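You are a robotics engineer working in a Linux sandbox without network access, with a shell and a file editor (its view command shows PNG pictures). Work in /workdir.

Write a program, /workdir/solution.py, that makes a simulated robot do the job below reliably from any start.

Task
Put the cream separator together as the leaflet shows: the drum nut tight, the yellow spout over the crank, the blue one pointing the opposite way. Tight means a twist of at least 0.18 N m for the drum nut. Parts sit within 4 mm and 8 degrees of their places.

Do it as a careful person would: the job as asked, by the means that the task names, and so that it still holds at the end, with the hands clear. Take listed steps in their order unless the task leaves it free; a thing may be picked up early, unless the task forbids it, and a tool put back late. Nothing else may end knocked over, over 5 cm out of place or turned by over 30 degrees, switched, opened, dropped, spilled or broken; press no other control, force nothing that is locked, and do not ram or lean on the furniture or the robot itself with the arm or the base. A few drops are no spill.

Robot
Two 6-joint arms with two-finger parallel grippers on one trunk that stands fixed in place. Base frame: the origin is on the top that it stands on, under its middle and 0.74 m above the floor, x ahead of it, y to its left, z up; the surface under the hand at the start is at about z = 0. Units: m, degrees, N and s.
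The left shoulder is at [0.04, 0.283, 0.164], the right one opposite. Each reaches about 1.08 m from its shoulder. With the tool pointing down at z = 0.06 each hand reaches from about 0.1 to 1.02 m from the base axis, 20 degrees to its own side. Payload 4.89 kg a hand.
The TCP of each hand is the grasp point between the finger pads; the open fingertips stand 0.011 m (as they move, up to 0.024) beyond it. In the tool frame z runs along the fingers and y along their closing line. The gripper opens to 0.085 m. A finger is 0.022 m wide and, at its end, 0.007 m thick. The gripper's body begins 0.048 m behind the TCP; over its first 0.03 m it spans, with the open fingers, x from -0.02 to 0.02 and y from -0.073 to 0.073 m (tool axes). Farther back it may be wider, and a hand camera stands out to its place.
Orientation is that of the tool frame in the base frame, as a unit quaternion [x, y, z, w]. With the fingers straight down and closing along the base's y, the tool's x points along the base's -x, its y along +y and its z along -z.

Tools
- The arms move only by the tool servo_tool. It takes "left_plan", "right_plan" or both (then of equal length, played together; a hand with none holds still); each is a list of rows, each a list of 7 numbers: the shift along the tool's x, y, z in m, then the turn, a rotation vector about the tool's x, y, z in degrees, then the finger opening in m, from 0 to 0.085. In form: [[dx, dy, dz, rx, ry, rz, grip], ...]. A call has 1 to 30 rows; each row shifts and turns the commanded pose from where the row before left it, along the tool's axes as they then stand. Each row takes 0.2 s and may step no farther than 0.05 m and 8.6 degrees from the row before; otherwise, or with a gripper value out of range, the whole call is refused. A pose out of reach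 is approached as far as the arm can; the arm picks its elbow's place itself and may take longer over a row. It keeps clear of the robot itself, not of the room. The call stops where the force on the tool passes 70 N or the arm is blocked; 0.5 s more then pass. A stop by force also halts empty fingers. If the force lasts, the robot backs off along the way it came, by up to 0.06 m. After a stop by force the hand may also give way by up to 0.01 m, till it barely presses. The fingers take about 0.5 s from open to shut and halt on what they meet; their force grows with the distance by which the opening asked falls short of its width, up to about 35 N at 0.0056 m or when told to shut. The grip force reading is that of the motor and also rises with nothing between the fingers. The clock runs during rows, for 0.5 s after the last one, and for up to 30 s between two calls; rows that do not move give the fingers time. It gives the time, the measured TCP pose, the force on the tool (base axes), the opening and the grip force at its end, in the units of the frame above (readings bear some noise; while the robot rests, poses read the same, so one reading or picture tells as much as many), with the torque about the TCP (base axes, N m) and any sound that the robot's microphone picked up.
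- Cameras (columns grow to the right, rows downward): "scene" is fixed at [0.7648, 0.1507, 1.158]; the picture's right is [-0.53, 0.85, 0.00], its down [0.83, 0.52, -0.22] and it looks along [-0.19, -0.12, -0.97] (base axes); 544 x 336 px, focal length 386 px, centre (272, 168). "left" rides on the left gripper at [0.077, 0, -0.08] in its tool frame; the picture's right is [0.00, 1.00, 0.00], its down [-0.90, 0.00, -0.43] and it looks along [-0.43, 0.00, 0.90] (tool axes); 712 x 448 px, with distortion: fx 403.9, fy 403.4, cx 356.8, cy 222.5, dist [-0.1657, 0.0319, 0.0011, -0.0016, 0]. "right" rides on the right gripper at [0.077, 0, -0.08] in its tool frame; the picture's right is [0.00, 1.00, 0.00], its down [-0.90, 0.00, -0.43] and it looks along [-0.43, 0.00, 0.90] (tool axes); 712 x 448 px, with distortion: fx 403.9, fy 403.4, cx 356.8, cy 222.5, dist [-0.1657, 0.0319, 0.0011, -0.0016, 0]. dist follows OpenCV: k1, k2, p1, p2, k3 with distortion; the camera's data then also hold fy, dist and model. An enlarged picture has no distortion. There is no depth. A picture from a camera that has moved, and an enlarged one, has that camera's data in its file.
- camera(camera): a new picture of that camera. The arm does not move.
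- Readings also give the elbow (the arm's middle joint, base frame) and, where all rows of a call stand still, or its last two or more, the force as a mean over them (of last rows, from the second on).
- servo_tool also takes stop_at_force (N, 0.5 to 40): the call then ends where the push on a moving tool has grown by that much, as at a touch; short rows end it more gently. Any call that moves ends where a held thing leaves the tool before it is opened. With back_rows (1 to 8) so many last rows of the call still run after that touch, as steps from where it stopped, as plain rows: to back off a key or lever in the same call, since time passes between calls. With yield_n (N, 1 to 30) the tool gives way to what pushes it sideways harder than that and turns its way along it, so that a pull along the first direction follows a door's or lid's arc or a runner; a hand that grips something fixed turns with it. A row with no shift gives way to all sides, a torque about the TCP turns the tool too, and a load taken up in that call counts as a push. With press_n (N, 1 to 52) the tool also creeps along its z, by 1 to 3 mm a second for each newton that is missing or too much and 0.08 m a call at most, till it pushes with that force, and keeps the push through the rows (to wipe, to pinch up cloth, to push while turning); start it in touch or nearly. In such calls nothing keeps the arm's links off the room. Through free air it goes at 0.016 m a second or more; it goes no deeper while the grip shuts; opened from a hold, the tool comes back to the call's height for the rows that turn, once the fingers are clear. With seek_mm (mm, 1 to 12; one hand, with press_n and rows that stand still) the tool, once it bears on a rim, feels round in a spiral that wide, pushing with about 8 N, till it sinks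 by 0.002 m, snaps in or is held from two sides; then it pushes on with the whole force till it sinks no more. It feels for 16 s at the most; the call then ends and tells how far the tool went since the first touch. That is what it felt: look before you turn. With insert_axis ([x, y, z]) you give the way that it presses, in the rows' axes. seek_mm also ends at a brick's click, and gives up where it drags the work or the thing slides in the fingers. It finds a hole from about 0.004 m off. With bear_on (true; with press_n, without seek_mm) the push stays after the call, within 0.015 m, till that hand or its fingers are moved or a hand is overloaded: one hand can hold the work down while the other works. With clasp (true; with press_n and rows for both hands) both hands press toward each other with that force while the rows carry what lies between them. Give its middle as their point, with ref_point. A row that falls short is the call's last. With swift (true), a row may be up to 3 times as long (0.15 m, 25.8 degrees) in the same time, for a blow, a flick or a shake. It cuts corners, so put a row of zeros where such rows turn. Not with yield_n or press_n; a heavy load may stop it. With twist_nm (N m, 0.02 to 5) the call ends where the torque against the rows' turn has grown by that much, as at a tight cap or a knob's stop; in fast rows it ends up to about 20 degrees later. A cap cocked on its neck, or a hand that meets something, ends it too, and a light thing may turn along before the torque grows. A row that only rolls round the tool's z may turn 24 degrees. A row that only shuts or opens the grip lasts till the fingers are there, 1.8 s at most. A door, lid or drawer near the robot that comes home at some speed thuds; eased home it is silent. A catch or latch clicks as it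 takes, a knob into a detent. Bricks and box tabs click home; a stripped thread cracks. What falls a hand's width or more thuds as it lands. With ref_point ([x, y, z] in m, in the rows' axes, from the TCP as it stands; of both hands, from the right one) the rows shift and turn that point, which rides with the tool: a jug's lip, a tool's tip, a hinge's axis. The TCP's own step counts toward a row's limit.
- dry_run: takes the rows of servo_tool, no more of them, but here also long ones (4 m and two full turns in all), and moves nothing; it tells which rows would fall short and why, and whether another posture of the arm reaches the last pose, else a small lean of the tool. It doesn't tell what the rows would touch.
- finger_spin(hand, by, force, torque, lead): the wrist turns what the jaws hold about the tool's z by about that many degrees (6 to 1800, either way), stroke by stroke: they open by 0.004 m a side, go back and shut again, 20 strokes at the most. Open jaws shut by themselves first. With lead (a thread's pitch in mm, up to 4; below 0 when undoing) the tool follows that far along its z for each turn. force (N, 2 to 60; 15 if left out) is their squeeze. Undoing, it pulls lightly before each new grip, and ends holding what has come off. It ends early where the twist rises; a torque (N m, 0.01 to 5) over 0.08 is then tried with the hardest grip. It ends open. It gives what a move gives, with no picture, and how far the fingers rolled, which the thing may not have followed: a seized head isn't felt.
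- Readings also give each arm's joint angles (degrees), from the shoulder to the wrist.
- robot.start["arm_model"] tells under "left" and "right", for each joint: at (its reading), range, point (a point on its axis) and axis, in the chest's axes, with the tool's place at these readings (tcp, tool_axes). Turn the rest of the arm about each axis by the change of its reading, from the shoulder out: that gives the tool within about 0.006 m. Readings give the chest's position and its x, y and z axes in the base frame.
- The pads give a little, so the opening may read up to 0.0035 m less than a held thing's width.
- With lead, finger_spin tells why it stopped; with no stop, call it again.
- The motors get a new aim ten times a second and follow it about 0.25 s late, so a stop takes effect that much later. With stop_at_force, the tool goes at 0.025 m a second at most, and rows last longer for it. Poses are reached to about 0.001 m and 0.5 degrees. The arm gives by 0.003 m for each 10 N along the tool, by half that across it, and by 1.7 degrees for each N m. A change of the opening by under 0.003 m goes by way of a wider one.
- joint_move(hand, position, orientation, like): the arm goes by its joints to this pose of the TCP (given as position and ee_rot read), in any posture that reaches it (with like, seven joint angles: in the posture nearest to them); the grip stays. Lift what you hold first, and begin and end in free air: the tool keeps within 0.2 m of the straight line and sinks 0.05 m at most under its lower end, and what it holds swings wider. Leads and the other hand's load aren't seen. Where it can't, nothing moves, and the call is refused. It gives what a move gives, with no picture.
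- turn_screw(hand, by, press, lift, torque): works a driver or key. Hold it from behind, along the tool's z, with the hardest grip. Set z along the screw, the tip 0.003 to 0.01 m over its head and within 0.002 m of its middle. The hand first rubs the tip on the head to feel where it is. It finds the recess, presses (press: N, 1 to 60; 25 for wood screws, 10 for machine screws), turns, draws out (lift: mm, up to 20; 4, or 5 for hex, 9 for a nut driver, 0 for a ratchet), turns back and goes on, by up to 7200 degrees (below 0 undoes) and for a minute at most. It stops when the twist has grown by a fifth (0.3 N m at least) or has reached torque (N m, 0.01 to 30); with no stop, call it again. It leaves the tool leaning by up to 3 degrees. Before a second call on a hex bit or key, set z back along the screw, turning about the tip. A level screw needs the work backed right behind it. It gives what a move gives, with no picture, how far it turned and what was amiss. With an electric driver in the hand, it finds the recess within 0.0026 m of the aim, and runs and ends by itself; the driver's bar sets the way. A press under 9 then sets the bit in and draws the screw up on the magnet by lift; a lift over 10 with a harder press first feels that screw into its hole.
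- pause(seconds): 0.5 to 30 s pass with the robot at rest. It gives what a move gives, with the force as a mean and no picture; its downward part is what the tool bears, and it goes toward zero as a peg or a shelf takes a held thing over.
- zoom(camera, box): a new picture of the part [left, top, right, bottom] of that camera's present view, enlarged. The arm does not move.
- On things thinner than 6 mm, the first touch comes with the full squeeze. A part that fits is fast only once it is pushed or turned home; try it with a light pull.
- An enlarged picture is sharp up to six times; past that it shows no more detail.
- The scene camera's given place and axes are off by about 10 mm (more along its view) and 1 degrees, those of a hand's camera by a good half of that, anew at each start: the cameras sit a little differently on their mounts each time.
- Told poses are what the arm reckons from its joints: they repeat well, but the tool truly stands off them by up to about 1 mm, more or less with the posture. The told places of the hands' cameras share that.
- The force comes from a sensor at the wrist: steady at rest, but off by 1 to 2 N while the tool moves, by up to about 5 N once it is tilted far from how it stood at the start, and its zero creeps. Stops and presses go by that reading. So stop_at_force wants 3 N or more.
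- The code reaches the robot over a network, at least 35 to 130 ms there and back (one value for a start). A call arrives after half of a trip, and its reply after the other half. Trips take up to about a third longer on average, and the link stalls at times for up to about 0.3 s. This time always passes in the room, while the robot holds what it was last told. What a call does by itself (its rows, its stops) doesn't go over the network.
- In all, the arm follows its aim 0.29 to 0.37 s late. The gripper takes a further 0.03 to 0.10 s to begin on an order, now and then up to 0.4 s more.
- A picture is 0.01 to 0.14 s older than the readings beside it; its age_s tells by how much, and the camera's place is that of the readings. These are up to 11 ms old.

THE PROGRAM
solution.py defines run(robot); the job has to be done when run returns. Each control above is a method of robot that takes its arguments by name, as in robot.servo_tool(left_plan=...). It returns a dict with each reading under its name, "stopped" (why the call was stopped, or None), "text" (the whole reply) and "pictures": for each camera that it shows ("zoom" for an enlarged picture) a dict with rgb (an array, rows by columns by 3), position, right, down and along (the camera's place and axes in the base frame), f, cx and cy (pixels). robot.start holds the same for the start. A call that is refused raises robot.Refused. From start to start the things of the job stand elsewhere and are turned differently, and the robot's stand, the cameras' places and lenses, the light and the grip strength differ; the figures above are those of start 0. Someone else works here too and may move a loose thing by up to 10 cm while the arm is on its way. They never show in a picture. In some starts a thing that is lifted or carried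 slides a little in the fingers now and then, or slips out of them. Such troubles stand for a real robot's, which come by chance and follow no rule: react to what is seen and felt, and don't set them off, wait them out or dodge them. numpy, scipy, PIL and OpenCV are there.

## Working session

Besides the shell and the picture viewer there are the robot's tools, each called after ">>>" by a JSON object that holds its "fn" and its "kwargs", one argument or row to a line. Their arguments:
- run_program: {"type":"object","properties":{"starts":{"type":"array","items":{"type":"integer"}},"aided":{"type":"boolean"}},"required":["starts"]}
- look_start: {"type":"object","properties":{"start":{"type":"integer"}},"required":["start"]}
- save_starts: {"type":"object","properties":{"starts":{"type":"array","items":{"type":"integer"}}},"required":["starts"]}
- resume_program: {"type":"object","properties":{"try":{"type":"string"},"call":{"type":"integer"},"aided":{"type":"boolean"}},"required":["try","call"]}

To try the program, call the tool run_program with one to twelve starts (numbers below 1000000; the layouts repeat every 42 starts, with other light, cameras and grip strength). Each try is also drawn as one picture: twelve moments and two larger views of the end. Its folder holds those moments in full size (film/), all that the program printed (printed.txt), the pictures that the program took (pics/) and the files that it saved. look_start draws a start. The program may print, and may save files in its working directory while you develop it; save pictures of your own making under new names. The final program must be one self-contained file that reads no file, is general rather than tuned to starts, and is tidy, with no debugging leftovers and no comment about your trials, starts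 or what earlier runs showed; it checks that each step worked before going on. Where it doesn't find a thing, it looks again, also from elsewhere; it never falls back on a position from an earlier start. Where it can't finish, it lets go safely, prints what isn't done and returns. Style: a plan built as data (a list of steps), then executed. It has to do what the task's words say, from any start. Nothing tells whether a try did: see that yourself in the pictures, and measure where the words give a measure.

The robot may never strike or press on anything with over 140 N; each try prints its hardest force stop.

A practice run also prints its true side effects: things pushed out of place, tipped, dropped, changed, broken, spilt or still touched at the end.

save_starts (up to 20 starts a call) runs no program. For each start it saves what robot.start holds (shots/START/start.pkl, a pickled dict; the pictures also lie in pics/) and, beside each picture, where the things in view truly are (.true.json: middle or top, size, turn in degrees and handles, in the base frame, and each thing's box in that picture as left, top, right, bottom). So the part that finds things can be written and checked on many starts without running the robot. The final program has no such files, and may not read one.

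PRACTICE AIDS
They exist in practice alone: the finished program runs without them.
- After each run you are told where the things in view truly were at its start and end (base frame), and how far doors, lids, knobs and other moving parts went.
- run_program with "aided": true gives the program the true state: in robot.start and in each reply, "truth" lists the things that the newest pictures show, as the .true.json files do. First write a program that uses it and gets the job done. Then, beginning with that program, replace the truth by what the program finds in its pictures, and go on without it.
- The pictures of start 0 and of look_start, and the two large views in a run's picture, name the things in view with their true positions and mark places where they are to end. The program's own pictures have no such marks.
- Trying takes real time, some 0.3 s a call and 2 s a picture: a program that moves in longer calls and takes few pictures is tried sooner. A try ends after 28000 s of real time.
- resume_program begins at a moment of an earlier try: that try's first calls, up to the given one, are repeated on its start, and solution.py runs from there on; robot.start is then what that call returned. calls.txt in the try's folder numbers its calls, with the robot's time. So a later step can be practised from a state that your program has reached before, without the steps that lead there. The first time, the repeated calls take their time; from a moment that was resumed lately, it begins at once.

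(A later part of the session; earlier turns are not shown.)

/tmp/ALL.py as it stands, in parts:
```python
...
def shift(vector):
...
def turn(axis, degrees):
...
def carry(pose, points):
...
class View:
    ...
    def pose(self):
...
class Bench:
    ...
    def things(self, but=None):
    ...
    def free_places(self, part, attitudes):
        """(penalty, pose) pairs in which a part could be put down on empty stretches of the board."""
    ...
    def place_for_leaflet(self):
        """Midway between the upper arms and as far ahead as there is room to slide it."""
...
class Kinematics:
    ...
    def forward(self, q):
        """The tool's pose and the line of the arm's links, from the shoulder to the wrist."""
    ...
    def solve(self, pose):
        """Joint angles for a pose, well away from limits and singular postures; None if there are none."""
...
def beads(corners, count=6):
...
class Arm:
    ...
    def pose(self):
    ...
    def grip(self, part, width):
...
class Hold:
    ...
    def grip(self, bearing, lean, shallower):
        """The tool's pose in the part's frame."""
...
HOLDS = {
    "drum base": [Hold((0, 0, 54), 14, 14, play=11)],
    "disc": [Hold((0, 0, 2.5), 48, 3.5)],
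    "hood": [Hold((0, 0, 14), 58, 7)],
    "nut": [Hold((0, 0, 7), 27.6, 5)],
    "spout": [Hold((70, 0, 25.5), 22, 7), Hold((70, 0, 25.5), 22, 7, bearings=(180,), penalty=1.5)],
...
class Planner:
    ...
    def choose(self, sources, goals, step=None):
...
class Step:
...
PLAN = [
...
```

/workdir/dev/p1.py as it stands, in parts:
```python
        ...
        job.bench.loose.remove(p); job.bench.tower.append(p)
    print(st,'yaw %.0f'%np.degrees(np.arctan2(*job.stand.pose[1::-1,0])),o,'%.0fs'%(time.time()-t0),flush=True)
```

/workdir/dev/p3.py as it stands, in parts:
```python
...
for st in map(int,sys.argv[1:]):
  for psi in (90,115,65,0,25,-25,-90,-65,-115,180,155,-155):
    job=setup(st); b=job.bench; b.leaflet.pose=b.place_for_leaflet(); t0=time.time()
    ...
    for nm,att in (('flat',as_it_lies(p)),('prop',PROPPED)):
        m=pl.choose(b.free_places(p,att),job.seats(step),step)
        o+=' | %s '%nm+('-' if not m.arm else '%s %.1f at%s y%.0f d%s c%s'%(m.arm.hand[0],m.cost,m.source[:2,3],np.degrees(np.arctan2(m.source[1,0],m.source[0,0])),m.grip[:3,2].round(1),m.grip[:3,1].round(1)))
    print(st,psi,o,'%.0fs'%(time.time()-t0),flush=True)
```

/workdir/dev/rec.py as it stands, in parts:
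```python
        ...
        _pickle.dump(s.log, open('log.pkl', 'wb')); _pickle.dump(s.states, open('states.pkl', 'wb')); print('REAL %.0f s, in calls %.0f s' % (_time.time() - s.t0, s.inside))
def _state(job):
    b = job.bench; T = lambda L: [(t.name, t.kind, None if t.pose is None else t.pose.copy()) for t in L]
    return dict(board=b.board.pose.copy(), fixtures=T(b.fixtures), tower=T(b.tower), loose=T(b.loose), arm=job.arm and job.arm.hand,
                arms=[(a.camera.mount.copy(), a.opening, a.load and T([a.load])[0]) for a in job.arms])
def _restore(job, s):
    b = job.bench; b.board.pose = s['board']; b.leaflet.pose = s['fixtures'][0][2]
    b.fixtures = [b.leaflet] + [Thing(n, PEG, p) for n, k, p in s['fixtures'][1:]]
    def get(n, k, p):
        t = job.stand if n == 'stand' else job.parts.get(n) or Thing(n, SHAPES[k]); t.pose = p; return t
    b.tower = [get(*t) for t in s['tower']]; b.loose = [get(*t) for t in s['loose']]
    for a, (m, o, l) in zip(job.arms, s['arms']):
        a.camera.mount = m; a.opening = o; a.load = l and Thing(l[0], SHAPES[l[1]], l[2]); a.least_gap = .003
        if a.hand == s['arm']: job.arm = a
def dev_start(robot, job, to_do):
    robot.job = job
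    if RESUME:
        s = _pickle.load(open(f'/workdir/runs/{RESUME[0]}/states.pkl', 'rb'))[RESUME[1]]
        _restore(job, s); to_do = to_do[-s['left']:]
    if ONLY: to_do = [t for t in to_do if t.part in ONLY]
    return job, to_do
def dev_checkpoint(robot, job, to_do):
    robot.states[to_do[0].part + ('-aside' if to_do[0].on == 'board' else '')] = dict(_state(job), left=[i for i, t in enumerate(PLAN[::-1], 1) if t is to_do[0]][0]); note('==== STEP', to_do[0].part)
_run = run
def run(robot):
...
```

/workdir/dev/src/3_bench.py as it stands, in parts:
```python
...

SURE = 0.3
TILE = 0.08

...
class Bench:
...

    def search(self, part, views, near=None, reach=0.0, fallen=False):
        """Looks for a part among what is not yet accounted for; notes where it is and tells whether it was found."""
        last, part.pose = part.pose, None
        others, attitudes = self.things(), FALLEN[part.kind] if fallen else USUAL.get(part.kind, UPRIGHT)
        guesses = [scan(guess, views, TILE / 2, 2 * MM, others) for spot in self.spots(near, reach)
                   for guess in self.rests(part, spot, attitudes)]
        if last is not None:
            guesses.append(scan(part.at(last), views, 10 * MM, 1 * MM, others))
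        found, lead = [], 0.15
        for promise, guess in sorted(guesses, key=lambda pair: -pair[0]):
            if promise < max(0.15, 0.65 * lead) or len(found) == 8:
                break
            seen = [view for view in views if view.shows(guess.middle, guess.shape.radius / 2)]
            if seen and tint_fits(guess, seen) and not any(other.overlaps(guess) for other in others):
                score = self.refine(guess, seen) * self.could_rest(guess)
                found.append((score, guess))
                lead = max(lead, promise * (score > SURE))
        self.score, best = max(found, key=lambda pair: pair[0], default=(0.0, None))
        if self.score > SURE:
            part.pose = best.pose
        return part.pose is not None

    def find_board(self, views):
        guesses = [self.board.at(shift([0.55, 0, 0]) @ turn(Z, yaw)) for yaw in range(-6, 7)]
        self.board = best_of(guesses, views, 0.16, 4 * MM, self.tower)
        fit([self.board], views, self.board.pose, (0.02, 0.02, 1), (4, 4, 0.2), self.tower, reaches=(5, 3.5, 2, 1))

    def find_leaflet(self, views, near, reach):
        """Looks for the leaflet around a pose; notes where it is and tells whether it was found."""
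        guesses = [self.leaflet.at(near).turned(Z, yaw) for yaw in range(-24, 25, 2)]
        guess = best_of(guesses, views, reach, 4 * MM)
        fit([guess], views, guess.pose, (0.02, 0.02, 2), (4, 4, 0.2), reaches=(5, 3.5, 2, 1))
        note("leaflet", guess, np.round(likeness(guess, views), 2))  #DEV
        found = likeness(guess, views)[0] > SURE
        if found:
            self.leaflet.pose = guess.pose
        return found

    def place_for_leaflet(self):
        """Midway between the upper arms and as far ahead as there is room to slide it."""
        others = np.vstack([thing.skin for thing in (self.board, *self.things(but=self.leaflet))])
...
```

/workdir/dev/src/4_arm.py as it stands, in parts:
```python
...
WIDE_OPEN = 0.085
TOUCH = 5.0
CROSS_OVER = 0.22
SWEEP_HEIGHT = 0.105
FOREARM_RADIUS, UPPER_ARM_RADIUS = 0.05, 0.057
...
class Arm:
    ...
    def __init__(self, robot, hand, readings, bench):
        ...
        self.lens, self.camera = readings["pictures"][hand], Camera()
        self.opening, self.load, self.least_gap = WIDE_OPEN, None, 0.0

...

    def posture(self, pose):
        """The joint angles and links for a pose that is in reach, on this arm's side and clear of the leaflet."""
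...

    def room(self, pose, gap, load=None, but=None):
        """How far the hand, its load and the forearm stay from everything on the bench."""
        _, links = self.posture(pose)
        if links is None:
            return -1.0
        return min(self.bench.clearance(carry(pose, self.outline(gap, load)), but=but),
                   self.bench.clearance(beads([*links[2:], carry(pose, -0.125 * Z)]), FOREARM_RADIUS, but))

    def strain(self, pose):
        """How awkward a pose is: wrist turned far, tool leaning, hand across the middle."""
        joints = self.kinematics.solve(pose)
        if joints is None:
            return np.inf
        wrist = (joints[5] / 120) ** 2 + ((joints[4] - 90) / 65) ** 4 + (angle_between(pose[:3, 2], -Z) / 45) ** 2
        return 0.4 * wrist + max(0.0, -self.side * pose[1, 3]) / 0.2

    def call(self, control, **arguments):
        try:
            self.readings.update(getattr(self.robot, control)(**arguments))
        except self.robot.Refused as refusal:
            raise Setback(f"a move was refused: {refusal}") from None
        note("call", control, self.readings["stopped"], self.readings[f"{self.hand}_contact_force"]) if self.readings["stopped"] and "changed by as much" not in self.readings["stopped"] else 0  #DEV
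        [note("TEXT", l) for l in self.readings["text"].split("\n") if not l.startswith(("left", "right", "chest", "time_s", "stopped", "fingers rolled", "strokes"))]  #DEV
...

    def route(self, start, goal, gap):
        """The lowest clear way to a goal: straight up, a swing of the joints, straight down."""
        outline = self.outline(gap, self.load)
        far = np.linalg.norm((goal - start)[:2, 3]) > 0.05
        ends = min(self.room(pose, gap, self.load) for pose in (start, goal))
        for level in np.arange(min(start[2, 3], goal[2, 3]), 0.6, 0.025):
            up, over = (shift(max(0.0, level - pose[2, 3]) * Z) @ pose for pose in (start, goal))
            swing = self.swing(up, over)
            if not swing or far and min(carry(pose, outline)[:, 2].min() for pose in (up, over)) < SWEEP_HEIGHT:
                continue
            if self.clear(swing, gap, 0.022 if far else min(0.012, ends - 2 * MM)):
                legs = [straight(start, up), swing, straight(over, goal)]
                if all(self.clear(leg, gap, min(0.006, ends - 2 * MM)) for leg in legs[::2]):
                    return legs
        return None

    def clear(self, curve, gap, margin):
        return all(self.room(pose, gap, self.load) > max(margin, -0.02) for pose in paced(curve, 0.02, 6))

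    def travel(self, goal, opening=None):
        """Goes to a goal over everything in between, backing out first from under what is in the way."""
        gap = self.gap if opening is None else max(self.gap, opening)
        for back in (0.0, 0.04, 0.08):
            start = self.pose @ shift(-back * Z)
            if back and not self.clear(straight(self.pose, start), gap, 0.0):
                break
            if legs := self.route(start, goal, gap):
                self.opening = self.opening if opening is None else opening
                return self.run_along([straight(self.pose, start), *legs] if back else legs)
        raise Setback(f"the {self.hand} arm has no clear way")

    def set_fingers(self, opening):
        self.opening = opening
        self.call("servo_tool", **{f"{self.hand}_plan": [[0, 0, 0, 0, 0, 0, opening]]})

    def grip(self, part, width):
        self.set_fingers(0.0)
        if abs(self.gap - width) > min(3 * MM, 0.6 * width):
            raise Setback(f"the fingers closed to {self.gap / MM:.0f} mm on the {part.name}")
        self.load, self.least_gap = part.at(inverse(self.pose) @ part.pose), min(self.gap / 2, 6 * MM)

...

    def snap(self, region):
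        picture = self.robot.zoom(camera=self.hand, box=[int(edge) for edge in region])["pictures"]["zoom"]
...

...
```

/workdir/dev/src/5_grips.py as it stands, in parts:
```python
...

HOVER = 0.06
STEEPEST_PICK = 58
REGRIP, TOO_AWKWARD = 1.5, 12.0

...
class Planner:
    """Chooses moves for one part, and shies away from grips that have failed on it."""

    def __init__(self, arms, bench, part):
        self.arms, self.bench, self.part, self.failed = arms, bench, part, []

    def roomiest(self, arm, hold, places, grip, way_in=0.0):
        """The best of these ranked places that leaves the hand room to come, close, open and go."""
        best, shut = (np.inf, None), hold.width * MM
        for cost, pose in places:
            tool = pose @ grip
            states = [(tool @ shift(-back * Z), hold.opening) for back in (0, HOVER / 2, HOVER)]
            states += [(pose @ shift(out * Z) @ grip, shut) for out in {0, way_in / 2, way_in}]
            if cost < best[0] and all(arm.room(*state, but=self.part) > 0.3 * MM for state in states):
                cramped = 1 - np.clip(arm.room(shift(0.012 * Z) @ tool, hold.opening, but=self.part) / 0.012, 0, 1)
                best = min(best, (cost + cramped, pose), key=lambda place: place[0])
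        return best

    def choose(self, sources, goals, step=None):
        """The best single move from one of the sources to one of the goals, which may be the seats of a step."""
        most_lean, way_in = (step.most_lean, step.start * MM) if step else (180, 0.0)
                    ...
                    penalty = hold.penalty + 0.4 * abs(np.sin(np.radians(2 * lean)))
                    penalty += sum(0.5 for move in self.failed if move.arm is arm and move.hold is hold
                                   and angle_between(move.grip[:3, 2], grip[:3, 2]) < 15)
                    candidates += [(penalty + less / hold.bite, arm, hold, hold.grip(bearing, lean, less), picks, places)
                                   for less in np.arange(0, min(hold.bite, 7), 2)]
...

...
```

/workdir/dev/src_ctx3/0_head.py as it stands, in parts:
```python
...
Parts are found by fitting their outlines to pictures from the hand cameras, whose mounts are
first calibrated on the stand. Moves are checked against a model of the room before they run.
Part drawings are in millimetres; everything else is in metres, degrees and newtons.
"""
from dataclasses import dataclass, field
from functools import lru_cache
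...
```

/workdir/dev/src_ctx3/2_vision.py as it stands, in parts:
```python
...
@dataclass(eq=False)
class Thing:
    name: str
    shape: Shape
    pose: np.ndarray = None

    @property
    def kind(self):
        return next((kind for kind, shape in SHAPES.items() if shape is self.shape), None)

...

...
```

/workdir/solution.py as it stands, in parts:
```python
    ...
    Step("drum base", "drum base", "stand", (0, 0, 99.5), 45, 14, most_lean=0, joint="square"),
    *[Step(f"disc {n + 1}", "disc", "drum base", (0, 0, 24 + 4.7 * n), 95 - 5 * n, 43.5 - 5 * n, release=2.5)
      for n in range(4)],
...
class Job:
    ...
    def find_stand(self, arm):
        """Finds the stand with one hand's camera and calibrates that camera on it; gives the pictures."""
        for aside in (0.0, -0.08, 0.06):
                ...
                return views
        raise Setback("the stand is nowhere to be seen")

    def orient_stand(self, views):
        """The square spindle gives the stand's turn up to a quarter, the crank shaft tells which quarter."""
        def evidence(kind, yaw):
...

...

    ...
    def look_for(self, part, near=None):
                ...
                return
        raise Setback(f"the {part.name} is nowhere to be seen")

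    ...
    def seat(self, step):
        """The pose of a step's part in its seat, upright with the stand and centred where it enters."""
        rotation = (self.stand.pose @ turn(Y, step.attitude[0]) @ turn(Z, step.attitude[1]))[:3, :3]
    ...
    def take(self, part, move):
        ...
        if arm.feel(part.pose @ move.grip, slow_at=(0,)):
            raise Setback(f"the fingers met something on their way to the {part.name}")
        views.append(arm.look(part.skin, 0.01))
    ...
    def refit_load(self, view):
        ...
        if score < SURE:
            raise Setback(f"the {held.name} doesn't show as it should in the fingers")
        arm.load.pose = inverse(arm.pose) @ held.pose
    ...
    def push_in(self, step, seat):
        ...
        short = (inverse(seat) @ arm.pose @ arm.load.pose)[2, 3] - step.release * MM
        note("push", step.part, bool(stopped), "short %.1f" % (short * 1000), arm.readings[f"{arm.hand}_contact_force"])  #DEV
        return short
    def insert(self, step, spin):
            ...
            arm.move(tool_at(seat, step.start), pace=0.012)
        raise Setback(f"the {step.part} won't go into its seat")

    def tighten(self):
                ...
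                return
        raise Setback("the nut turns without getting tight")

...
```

```bash
cd /workdir; python3 - <<'E'
s=open('dev/p3.py').read()
s=s.replace("""        m=pl.choose(b.free_places(p,att),job.seats(step),step)
""","""        R=[]; x=b.leaflet.pose[0,3]
        for ly in (0,.09,-.09):
            b.leaflet.pose=shift([x,ly,0]); m=pl.choose(b.free_places(p,att),job.seats(step),step); R.append((m.cost+abs(ly)*10,ly,m))
            if m.cost<4: break
        _,ly,m=min(R,key=lambda r:r[0]); o+=' L%.2f'%ly if ly else ''
""").replace("(90,115,65,0,25,-25,-90,-65,-115,180,155,-155)","(90,80,65,0,25,-25,180,155,-155)")
open('dev/p3.py','w').write(s)
E
python3 dev/p3.py 8 16 & python3 dev/p3.py 3 1 > /tmp/o3; wait; cat /tmp/o3
```

```text
8 90  | flat l 3.6 at[0.49 0.21] y90 d[-0.  -0.8 -0.6] c[ 1. -0.  0.] | prop l 2.6 at[0.49 0.23] y0 d[-0.3  0.  -0.9] c[0. 1. 0.] 5s
8 80  | flat l 3.9 at[0.49 0.21] y90 d[-0.  -0.6 -0.8] c[ 1. -0.  0.] | prop l 2.4 at[0.55 0.23] y180 d[-0.2  0.  -1. ] c[-0. -1.  0.] 3s
8 65  L0.09 | flat r 2.1 at[ 0.49 -0.36] y90 d[-0. -1.  0.] c[ 1. -0.  0.] | prop l 2.1 at[0.55 0.23] y180 d[-0.2  0.  -1. ] c[-0. -1.  0.] 4s
8 0  | flat r 3.0 at[ 0.49 -0.36] y90 d[-0.  -0.9 -0.3] c[ 1. -0.  0.] | prop r 3.3 at[ 0.54 -0.31] y-120 d[-0.  -0.6 -0.8] c[-1.  0.  0.] 5s
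8 25  | flat r 2.4 at[ 0.49 -0.36] y90 d[-0. -1.  0.] c[ 1. -0.  0.] L-0.09 | prop l 1.7 at[0.55 0.23] y180 d[-0.2  0.  -1. ] c[-0. -1.  0.] 7s
8 -25  | flat r 4.0 at[ 0.49 -0.36] y90 d[-0.  -0.8 -0.6] c[ 1. -0.  0.] | prop r 1.7 at[ 0.55 -0.34] y180 d[-0.2  0.  -1. ] c[-0. -1.  0.] 10s
8 180  | flat - | prop - 19s
8 155  | flat l 2.4 at[0.49 0.21] y90 d[-0.  -1.   0.2] c[ 1. -0.  0.] | prop - 11s
8 -155  | flat - | prop - 20s
16 90  L0.09 | flat r 3.6 at[ 0.57 -0.33] y-91 d[-0.  -0.9  0.5] c[-1.  0.  0.] | prop l 2.5 at[0.49 0.25] y0 d[-0.3  0.  -0.9] c[0. 1. 0.] 6s
16 80  | flat - | prop l 2.6 at[0.49 0.25] y0 d[-0.3  0.  -0.9] c[0. 1. 0.] 5s
16 65  L0.09 | flat r 2.7 at[ 0.57 -0.33] y-91 d[-0.  -0.9  0.3] c[-1.  0.  0.] | prop l 2.1 at[0.55 0.21] y150 d[-0.2  0.  -1. ] c[-0. -1.  0.] 4s
16 0  | flat r 3.0 at[ 0.51 -0.37] y89 d[-0.  -0.9 -0.3] c[ 1. -0.  0.] | prop - 6s
16 25  | flat r 2.3 at[ 0.51 -0.37] y89 d[-0. -1.  0.] c[ 1. -0.  0.] L-0.09 | prop l 3.0 at[0.55 0.27] y-150 d[-0.4  0.2 -0.9] c[-0.5 -0.9  0. ] 5s
16 -25  | flat r 3.8 at[ 0.51 -0.37] y89 d[-0.  -0.9 -0.5] c[ 1. -0.  0.] | prop r 2.8 at[ 0.57 -0.36] y150 d[-0.4 -0.3 -0.9] c[ 0.5 -0.9  0. ] 7s
16 180  | flat - | prop - 22s
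16 155  | flat l 2.6 at[0.49 0.23] y89 d[-0.  -1.   0.2] c[ 1. -0.  0.] | prop - 11s
16 -155  | flat - L0.09 | prop l 3.9 at[0.5  0.24] y-30 d[-0.4  0.3 -0.9] c[0.5 0.9 0. ] 13s
3 90  | flat l 3.0 at[0.49 0.21] y89 d[-0.  -0.9 -0.5] c[ 1. -0.  0.] | prop l 2.3 at[0.55 0.35] y180 d[-0.2  0.  -1. ] c[-0. -1.  0.] 3s
3 80  | flat - | prop l 2.1 at[0.55 0.35] y180 d[-0.2  0.  -1. ] c[-0. -1.  0.] 5s
3 65  | flat - | prop l 1.9 at[0.55 0.35] y180 d[-0.2  0.  -1. ] c[-0. -1.  0.] 5s
3 0  | flat - | prop - 10s
3 25  | flat - | prop l 3.3 at[0.55 0.34] y150 d[-0.4  0.2 -0.9] c[-0.5 -0.9  0. ] 7s
3 -25  | flat r 4.3 at[ 0.57 -0.26] y-91 d[-0.  -0.6 -0.8] c[-1.  0.  0.] | prop r 3.8 at[ 0.54 -0.19] y-90 d[-0.  -0.6 -0.8] c[-1.  0.  0.] 9s
3 180  | flat l 3.3 at[0.49 0.21] y89 d[-0.  -0.9  0.3] c[ 1. -0.  0.] | prop - 14s
3 155  | flat l 2.2 at[0.49 0.21] y89 d[-0. -1.  0.] c[ 1. -0.  0.] L-0.09 | prop r 4.8 at[ 0.54 -0.31] y90 d[-0.2 -0.3 -0.9] c[ 0.9 -0.5  0. ] 10s
3 -155  | flat - | prop - 19s
1 90  | flat l 3.1 at[0.49 0.26] y90 d[-0.  -0.9 -0.5] c[ 1. -0.  0.] | prop l 2.5 at[0.55 0.28] y180 d[-0.3  0.  -0.9] c[-0. -1.  0.] 5s
1 80  | flat l 3.9 at[0.49 0.26] y90 d[-0.  -0.6 -0.8] c[ 1. -0.  0.] | prop l 2.3 at[0.55 0.28] y180 d[-0.3  0.  -0.9] c[-0. -1.  0.] 3s
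1 65  L0.09 | flat r 3.0 at[ 0.55 -0.22] y-90 d[-0.  -0.9  0.3] c[-1.  0.  0.] | prop l 2.0 at[0.55 0.28] y180 d[-0.2  0.  -1. ] c[-0. -1.  0.] 4s
1 0  | flat r 3.1 at[ 0.49 -0.37] y90 d[-0.  -0.9 -0.3] c[ 1. -0.  0.] | prop r 3.4 at[ 0.54 -0.33] y-120 d[-0.  -0.8 -0.6] c[-1.  0.  0.] 4s
1 25  L0.09 | flat r 2.4 at[ 0.55 -0.22] y-90 d[-0.  -1.  -0.2] c[-1.  0.  0.] | prop l 3.2 at[0.55 0.26] y150 d[-0.4  0.2 -0.9] c[-0.5 -0.9  0. ] 4s
1 -25  | flat r 4.1 at[ 0.49 -0.37] y90 d[-0.  -0.8 -0.6] c[ 1. -0.  0.] | prop r 2.3 at[ 0.55 -0.37] y150 d[-0.2 -0.1 -1. ] c[ 0.5 -0.9  0. ] 11s
1 180  | flat - | prop - 22s
1 155  | flat - | prop - 17s
1 -155  | flat - | prop - 20s
```

```bash
cd /workdir; cat > /tmp/d.py <<'E'
exec(open('/workdir/dev/p1.py').read().split("if __name__")[0])
step=Step("crank", "crank", "shaft", (53, 0, 58.2), 80, 17.5, attitude=(90, 180), turns=(0,), most_lean=180)
for st,psi,ai in ((3,0,1),(8,180,0)):
    job=setup(st); b=job.bench; b.leaflet.pose=b.place_for_leaflet(); print(b.leaflet.pose[:3,3])
    job.stand.pose=shift(job.stand.pose[:3,3])@turn(Z,psi)
    for t in b.tower: t.pose=job.stand.pose
    for s in PLAN[:-1]:
        if s.on!='board':
            p=job.parts[s.part]; p.pose=job.seat(s); b.loose.remove(p); b.tower.append(p)
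    p=job.parts['crank']; arm=job.arms[ai]; h=HOLDS['crank'][0]
    for bearing in (90,270):
      for lean in range(-170,181,10):
        g=h.grip(bearing,lean,0)
        if g[1,2]>-.5: continue
        o=''
        for out in (0,.08):
            t=job.seat(step)@shift(out*Z)@g; q=arm.kinematics.solve(t)
            if q is None: o+=' | none'; continue
            l=arm.kinematics.forward(q)[1]; pts=carry(t,arm.outline(h.opening,None)); fb=beads([*l[2:], carry(t, -0.125 * Z)])
            w=min([(x.distance(pts).min(),x.name) for x in b.things(p)]); w2=min([(x.distance(fb).min()-.05,x.name) for x in b.things(p)+[b.board]])
            o+=' | %s up%.0f hand %.0f %s fore %.0f %s'%(q.round(),(b.leaflet.distance(beads(l[:2],24)).min()-.057)*1e3,w[0]*1e3,w[1],w2[0]*1e3,w2[1])
        if 'up' in o: print(bearing,lean,g[:3,2].round(1),o)
E
python3 /tmp/d.py
```

```text
[0.37 0.   0.  ]
90 50 [-0.  -0.8 -0.6]  | [10. 70. 35. 15. 30. 90.] up-20 hand 8 yellow spout fore 46 board | none
90 60 [-0.  -0.9 -0.5]  | [ 9. 62. 52. 23. 21. 90.] up-12 hand 10 yellow spout fore 46 board | none
90 100 [-0.  -1.   0.2]  | [  9.  63.  90. 243.  19. -90.] up-11 hand 18 shaft fore -54 board | [  8.  68.  74. 233.  18. -90.] up-9 hand 34 yellow spout fore -54 board
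90 110 [-0.  -0.9  0.3]  | [ 11.  61.  97. 248.  31. -90.] up-17 hand 16 yellow spout fore -54 board | [  9.  65.  83. 238.  29. -90.] up-14 hand 28 yellow spout fore -54 board
90 120 [-0.  -0.9  0.5]  | [ 14.  59. 102. 251.  44. -90.] up-23 hand 2 blue spout fore -54 board | [ 12.  63.  89. 242.  42. -90.] up-22 hand 22 yellow spout fore -54 board
90 130 [-0.  -0.8  0.6]  | [ 18.  58. 105. 254.  58. -90.] up-26 hand -8 stand fore -54 board | [ 15.  62.  93. 245.  55. -90.] up-31 hand 14 yellow spout fore -54 board
90 140 [-0.  -0.6  0.8]  | [ 23.  58. 106. 255.  73. -90.] up-21 hand -18 stand fore -54 board | [ 20.  61.  95. 246.  70. -90.] up-37 hand 5 blue spout fore -54 board
90 150 [-0.  -0.5  0.9]  | [ 28.  58. 106. 254.  88. -90.] up-10 hand -29 stand fore -54 board | [ 24.  61.  95. 246.  84. -90.] up-31 hand -8 stand fore -54 board
270 -140 [-0.  -0.6  0.8]  | [ 23.  58. 106. 255.  73.  90.] up-21 hand -21 stand fore -54 board | [ 20.  61.  95. 246.  70.  90.] up-37 hand -25 stand fore -54 board
270 -130 [-0.  -0.8  0.6]  | [ 18.  58. 105. 254.  58.  90.] up-26 hand -10 stand fore -54 board | [ 15.  62.  93. 245.  55.  90.] up-31 hand -9 stand fore -54 board
270 -120 [-0.  -0.9  0.5]  | [ 14.  59. 102. 251.  44.  90.] up-23 hand -6 stand fore -54 board | [ 12.  63.  89. 242.  42.  90.] up-22 hand -2 blue spout fore -54 board
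270 -110 [-0.  -0.9  0.3]  | [ 11.  61.  97. 248.  31.  90.] up-17 hand 6 blue spout fore -54 board | [  9.  65.  83. 238.  29.  90.] up-14 hand 19 blue spout fore -54 board
270 -100 [-0.  -1.   0.2]  | [  9.  63.  90. 243.  19.  90.] up-11 hand 18 shaft fore -54 board | [  8.  68.  74. 233.  18.  90.] up-9 hand 34 yellow spout fore -54 board
270 -60 [-0.  -0.9 -0.5]  | [  9.  62.  52.  23.  21. -90.] up-12 hand 10 yellow spout fore 46 board | none
270 -50 [-0.  -0.8 -0.6]  | [ 10.  70.  35.  15.  30. -90.] up-20 hand 8 yellow spout fore 46 board | none
[0.31 0.   0.  ]
90 120 [-0.  -0.9  0.5]  | [ 14.  32. 111.  53.  16. -90.] up25 hand 2 blue spout fore 20 stand | none
90 130 [-0.  -0.8  0.6]  | [ 16.  36. 103.  49.  24. -90.] up16 hand -8 stand fore 3 stand | [ 19.  30. 115.  55.  21. -90.] up36 hand -1 leaflet fore 33 stand
90 140 [-0.  -0.6  0.8]  | [ 18.  41.  94.  45.  32. -90.] up7 hand -18 stand fore -14 stand | [ 21.  34. 107.  51.  29. -90.] up28 hand -1 leaflet fore 8 stand
90 150 [-0.  -0.5  0.9]  | [ 21.  45.  86.  41.  39. -90.] up-4 hand -29 stand fore -30 stand | [ 24.  38.  99.  47.  36. -90.] up19 hand -8 stand fore -16 stand
270 -140 [-0.  -0.6  0.8]  | [18. 41. 94. 45. 32. 90.] up7 hand -21 stand fore -14 stand | [ 21.  34. 107.  51.  29.  90.] up28 hand -25 stand fore 8 stand
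270 -130 [-0.  -0.8  0.6]  | [ 16.  36. 103.  49.  24.  90.] up16 hand -10 stand fore 3 stand | [ 19.  30. 115.  55.  21.  90.] up36 hand -9 stand fore 33 stand
270 -120 [-0.  -0.9  0.5]  | [ 14.  32. 111.  53.  16.  90.] up25 hand -6 stand fore 20 stand | none
```

```bash
cd /workdir; grep -h "spin\|push nut\|seated nut\|load nut\|gripped" runs/009_start2/notes.txt runs/009_start4/notes.txt | cut -c1-250 | head -40; python3 - <<'E'
import pickle
L=pickle.load(open('/workdir/runs/009_start2/log.pkl','rb'))
for i,(n,k,r) in enumerate(L):
    if n=='finger_spin': print(i,r['right_joint angles'],r['right_finger_gap'],r['right_position'],r['right_wrist_torque'],r['right_contact_force'],[x for x in r if not x.startswith(('left','right','chest'))])
E
```

```text
 32  89s gripped drum base 13.5
 53 127s gripped disc 1 47.3
 67 156s gripped disc 2 48.0
 81 185s gripped disc 3 47.3
 95 213s gripped disc 4 47.3
110 241s gripped hood 58.0
125 274s gripped nut 28.0
128 281s load nut [np.float64(0.43), np.float64(0.38)] d[-0.3 -0.4  0.2] r[-0.6 -0.3  0. ]
130 285s push nut True short -1.1 [-0.6, -0.7, 0.5]
131 349s spin None ['time_s: 349.0', 'fingers rolled: 1050.0', 'strokes: 7'] [0.48 0.01 0.22]
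132 410s spin None ['time_s: 410.5', 'fingers rolled: 900.0', 'strokes: 6'] [0.48 0.01 0.21]
133 487s call finger_spin the twist at the wrist rose to the torque asked for [-0.4, -0.1, -0.1]
133 487s spin the twist at the wrist rose to the torque asked for ['time_s: 487.3', 'fingers rolled: 840.0', 'strokes: 7', 'stopped: the twist at the wrist rose to the torque asked for'] [0.48 0.01 0.21]
136 491s seated nut 0.56 d[-0.   0.5  0.4] r[0.2 0.4 0.1]
 33  90s gripped drum base 14.0
 57 134s gripped disc 1 48.0
 71 163s gripped disc 2 47.2
 85 192s gripped disc 3 47.2
 99 221s gripped disc 4 47.2
113 249s gripped hood 57.2
129 283s gripped nut 28.0
132 290s load nut [np.float64(0.38), np.float64(0.23)] d[-0.2 -0.5  0.4] r[ 0.3 -0.6  0. ]
134 295s push nut False short -1.9 [-1.0, -0.6, 2.4]
135 360s spin None ['time_s: 359.5', 'fingers rolled: 1050.0', 'strokes: 7'] [0.48 0.02 0.21]
136 422s spin None ['time_s: 422.4', 'fingers rolled: 900.0', 'strokes: 6'] [0.48 0.02 0.21]
137 459s call finger_spin the twist at the wrist rose to the torque asked for [-0.2, 0.1, -0.1]
137 459s spin the twist at the wrist rose to the torque asked for ['time_s: 459.4', 'fingers rolled: 255.0', 'strokes: 4', 'stopped: the twist at the wrist rose to the torque asked for'] [0.48 0.02 0.21]
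140 463s seated nut 0.57 d[-0.2 -0.4  0.6] r[-0.1 -0.4  0. ]
131 [33.1, 16.7, 0.0, 89.6, 104.4, 90.3, 153.2] 0.0425 [0.4821, 0.0137, 0.2154] [0.02, 0.01, 0.0] [0.1, -0.2, 0.0] ['stopped', 'text', 'time_s', 'fingers rolled', 'strokes', 'pictures']
132 [32.9, 17.0, 0.0, 89.7, 104.6, 89.7, 153.5] 0.0415 [0.4819, 0.0149, 0.2118] [0.05, -0.02, -0.01] [-0.2, -0.4, 0.0] ['stopped', 'text', 'time_s', 'fingers rolled', 'strokes', 'pictures']
133 [32.8, 16.8, 0.0, 90.3, 105.3, 89.4, 35.9] 0.042 [0.4822, 0.0142, 0.2103] [0.01, -0.06, -0.01] [-0.4, -0.1, -0.1] ['stopped', 'text', 'time_s', 'fingers rolled', 'strokes', 'pictures']
```

```bash
cd /workdir; python3 - <<'E'
def sub(p,old,new):
    s=open(p).read(); assert s.count(old)==1,(p,old,s.count(old)); open(p,'w').write(s.replace(old,new))
def cut(p,a,b,new):
    s=open(p).read(); i=s.index(a); j=s.index(b,i) if b else len(s); open(p,'w').write(s[:i]+new+s[j:])
p='dev/src/0_head.py'
sub(p,"from dataclasses import","from contextlib import contextmanager, suppress\nfrom dataclasses import")
p='dev/src/2_vision.py'
sub(p,'''class Thing:
    name: str
    shape: Shape
    pose: np.ndarray = None
''','''class Thing:
    """Something on the bench. While its pose is unknown, `hint` is a point near which to look for it."""
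    name: str
    shape: Shape
    pose: np.ndarray = None
    hint: np.ndarray = None
''')
p='dev/src/3_bench.py'
cut(p,"    def search(self","    def find_board(",'''    def search(self, part, views, near=None, reach=0.0, fallen=False):
        """Looks for a part among what is not yet accounted for; notes where it is and tells whether it was found."""
        others, attitudes = self.things(), FALLEN[part.kind] if fallen else USUAL.get(part.kind, UPRIGHT)
        guesses = [scan(guess, views, TILE / 2, 2 * MM, others) for spot in self.spots(near, reach)
                   for guess in self.rests(part, spot, attitudes)]
        found, lead = [], FAINT
        for promise, guess in sorted(guesses, key=lambda pair: -pair[0]):
            if promise < max(FAINT, 0.65 * lead) or len(found) == 8:
                break
            seen = [view for view in views if view.shows(guess.middle, guess.shape.radius / 2)]
            if seen and tint_fits(guess, seen) and not any(other.overlaps(guess) for other in others):
                score = self.refine(guess, seen) * self.could_rest(guess)
                found.append((score, guess))
                lead = max(lead, promise * (score > SURE))
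        score, best = max(found, key=lambda pair: pair[0], default=(0.0, None))
        note("search", part.name, fallen, round(score, 2), best)  #DEV
        if score > SURE:
            part.pose = best.pose
        elif score > FAINT and part.hint is None:
            part.hint = best.middle
        return score > SURE

    def search_tower(self, part, seat, views):
        """Looks for a part in its seat or caught anywhere near it; notes where it is and tells whether it was found."""
        seated, others = part.at(seat), self.things()
        guesses = [(1.0, scan(seated, views, 3 * MM, 1 * MM, others, axes=(X, Y, Z))[1])]
        leans = [(0, 0), *product((12, 25, 42, 65, 90, 135), range(0, 360, 45)), (180, 0)]
        for (lean, toward), yaw in product(leans, [0] if is_round(part) else range(-24, 25, 12)):
            if lean < 30 or part.shape.radius < 0.06:
                guess = part.at(shift(0.035 * seat[:3, 2]) @ seat @ turn(Z, yaw)).turned(heading(toward), lean)
                guesses.append(scan(guess, views, 0.045, 3 * MM, others, axes=(X, Y, Z)))
        found = []
        for _, guess in sorted(guesses, key=lambda pair: -pair[0])[:8]:
            fit([guess], views, guess.pose @ shift(guess.shape.middle), (6, 6, 0.05 if is_round(part) else 6), (3, 3, 3),
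                others, reaches=(3, 2.5, 2, 1.2, 0.7, 0.4))
            taken = any(other.shape is part.shape and np.linalg.norm(other.middle - guess.middle) < 3 * MM for other in others)
            if not taken and -4 * MM < min(other.distance(guess.skin).min() for other in self.tower) < 4 * MM:
                found.append((likeness(guess, views, others)[0], guess))
        score, best = max(found, key=lambda pair: pair[0], default=(0.0, None))
        note("search tower", part.name, round(score, 2), best)  #DEV
        if score > SURE:
            part.pose = best.pose
        return score > SURE

''')
sub(p,"SURE = 0.3\n","SURE, FAINT = 0.3, 0.15\n")
cut(p,"    def place_for_leaflet(",None,'''    def place_for_leaflet(self, aside):
        """Square to the robot, this far aside of its middle and as far ahead as there is room to slide it."""
        others = np.vstack([thing.skin for thing in (self.board, *self.things(but=self.leaflet))])
        room = lambda pose: self.leaflet.at(pose).distance(others).min()
        for ahead in np.arange(0.40, 0.26, -0.01):
            place = shift([ahead, aside, 0])
            way = [between(self.leaflet.pose, place, share) for share in np.linspace(0, 1, 8)]
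            if room(place) > 0.035 and all(room(pose) > min(0.015, room(way[0]) - 2 * MM) for pose in way):
                return place
        return shift([self.leaflet.pose[0, 3], aside, 0])
''')
p='dev/src/4_arm.py'
cut(p,"    def posture(self","    def strain(self",'''    def room(self, pose, gap, load=None, but=None):
        """How far the hand, its load and the forearm stay from everything on the bench; -1 if out of reach."""
        joints = self.kinematics.solve(pose)
        if joints is None or self.side * pose[1, 3] < -CROSS_OVER:
            return -1.0
        forearm = beads([*self.kinematics.forward(joints)[1][2:], carry(pose, -0.125 * Z)])
        return min(self.bench.clearance(carry(pose, self.outline(gap, load)), but=but),
                   self.bench.clearance(forearm, FOREARM_RADIUS, but))

    def brushes(self, poses, leaflet, margin=0.0):
        """Whether the upper arm would meet the leaflet in any of these poses."""
        postures = [joints for pose in poses if (joints := self.kinematics.solve(pose)) is not None]
        return leaflet.pose is not None and any(
            leaflet.distance(beads(self.kinematics.forward(joints)[1][:2], 24)).min() < UPPER_ARM_RADIUS + margin
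            for joints in postures)

    def fits(self, poses, gap, margin):
        """Whether the whole arm and its load keep clear in all of these poses."""
        return (all(self.room(pose, gap, self.load) > margin for pose in poses)
                and not self.brushes(poses, self.bench.leaflet))

''')
sub(p,"self.opening, self.load, self.least_gap = WIDE_OPEN, None, 0.0","self.opening = self.spread = WIDE_OPEN\n        self.load, self.least_gap = None, 0.0")
cut(p,"    def route(self","    def snap(",'''    def route(self, start, goal, gap):
        """The lowest clear way to a goal: straight up, a swing of the joints, straight down."""
        outline, far = self.outline(gap, self.load), np.linalg.norm((goal - start)[:2, 3]) > 0.05
        ends = [np.clip(self.room(pose, gap, self.load) - 2 * MM, -4 * MM, 6 * MM) for pose in (start, goal)]
        clear = lambda curve, margin: self.fits(paced(curve, 0.02, 6), gap, margin)
        for level in np.arange(min(start[2, 3], goal[2, 3]), 0.6, 0.025):
            up, over = (shift(max(0.0, level - pose[2, 3]) * Z) @ pose for pose in (start, goal))
            legs = [straight(start, up), self.swing(up, over), straight(over, goal)]
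            if not legs[1] or far and min(carry(pose, outline)[:, 2].min() for pose in (up, over)) < SWEEP_HEIGHT:
                continue
            if clear(legs[1], 0.022 if far else min(ends)):
                if clear(legs[0], ends[0]) and clear(legs[2], ends[1]):
                    return legs
                if level > max(start[2, 3], goal[2, 3]) + 0.1:
                    break
        return None

    def travel(self, goal, opening=None):
        """Goes to a goal over everything in between; where something overhangs an end, along the fingers there."""
        here, gap = self.pose, self.gap if opening is None else max(self.gap, opening)
        for out, into in sorted(product((0.0, 0.05, 0.1), repeat=2), key=sum):
            start, end = here @ shift(-out * Z), goal @ shift(-into * Z)
            before, after = [straight(here, start)] * (out > 0), [straight(end, goal)] * (into > 0)
            if all(self.fits(paced(leg, 0.02), gap, 0.0) for leg in before + after) and (legs := self.route(start, end, gap)):
                self.opening = self.opening if opening is None else opening
                return self.run_along(before + legs + after)
        raise Setback(f"the {self.hand} arm has no clear way")

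    def escape(self, goal):
        """From a posture that no route leads out of: feels its way up, then goes to a goal by its joints."""
        self.feel(shift(max(0.0, 0.4 - self.pose[2, 3]) * Z) @ self.pose)
        self.call("joint_move", hand=self.hand, position=goal[:3, 3].tolist(),
                  orientation=Rotation.from_matrix(goal[:3, :3]).as_quat().tolist(),
                  like=np.insert(self.kinematics.solve(goal), 2, 0.0).tolist())

    def withdraw(self):
        self.move(self.pose @ shift(-HOVER * Z), pace=0.02)

    def set_fingers(self, opening):
        self.opening = opening
        self.call("servo_tool", **{f"{self.hand}_plan": [[0, 0, 0, 0, 0, 0, opening]]})

    def grip(self, part, width):
        self.spread = self.opening
        self.set_fingers(0.0)
        if abs(self.gap - width) > min(3 * MM, 0.6 * width):
            raise Setback(f"the fingers closed to {self.gap / MM:.0f} mm on the {part.name}")
        self.load, self.least_gap = part.at(inverse(self.pose) @ part.pose), max(self.gap - 5 * MM, self.gap / 2)

    def let_go(self):
        self.load = None
        self.set_fingers(self.spread)

''')
sub(p,"TOUCH = 5.0\n","TOUCH = 5.0\nHOVER = 0.06\n")
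p='dev/src/5_grips.py'
sub(p,"HOVER = 0.06\n","")
sub(p,"REGRIP, TOO_AWKWARD = 1.5, 12.0","REGRIP, MAKE_WAY, TOO_AWKWARD = 1.5, 0.7, 12.0")
cut(p,"    def roomiest(self","    def choose(",'''    def roomiest(self, arm, hold, places, grip, way_in=0.0):
        """The best of these ranked places that leaves the hand room to come, close, open and go."""
        best, shut = (np.inf, None), hold.width * MM
        for cost, pose in places:
            tool, outside = pose @ grip, pose @ shift(way_in * Z) @ grip
            states = [(tool @ shift(-back * Z), hold.opening) for back in (0, HOVER / 2, HOVER)] + [(tool, shut)]
            states += [(outside, shut), (outside @ shift(-0.05 * Z), shut)] * (way_in > 0)
            if cost < best[0] and all(arm.room(*state, but=self.part) > 0.3 * MM for state in states):
                cost += 1 - np.clip(arm.room(shift(0.012 * Z) @ tool, hold.opening, but=self.part) / 0.012, 0, 1)
                cost += MAKE_WAY * arm.brushes([tool, outside], self.bench.leaflet, 5 * MM)
                best = min(best, (cost, pose), key=lambda place: place[0])
        return best

''')
sub(p,'''                    penalty += sum(0.5 for move in self.failed if move.arm is arm and move.hold is hold
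                                   and angle_between(move.grip[:3, 2], grip[:3, 2]) < 15)
''','''                    penalty += sum(0.7 for move in self.failed[1:] if move.arm is arm and move.hold is hold
                                   and angle_between(move.grip[:3, 2], grip[:3, 2]) < 15)
''')
sub(p,"shies away from grips that have failed on it.","shies away from grips that have failed on it more than once.")
E
cat > dev/src/6_job.py <<'E'
# ---------------------------------------------------------------- the plan

ANY_TURN = tuple(range(0, 360, 10))


@dataclass(frozen=True)
class Step:
    """One thing to do. A part goes in along its own axis; distances are in mm before its seat."""
    action: str
    part: str = ""
    on: str = ""                # the part that carries it
    seat: tuple = (0, 0, 0)     # in the frame of that part
    start: float = 0            # from here it is aimed and goes in straight
    entry: float = 0            # here it can first touch
    release: float = 0          # here it is let go, if the fingers can't follow it all the way
    slack: float = 3.2          # it may stop this much earlier
    force: float = TOUCH
    search: float = 1.5         # this far aside its seat is felt for
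    attitude: tuple = (0, 0)    # its turns about the stand's y and then its own z
    turns: tuple = ANY_TURN     # the turns in which it fits, the leaflet's first
    most_lean: float = 50       # of the fingers against its axis
    joint: str = "plain"

    @property
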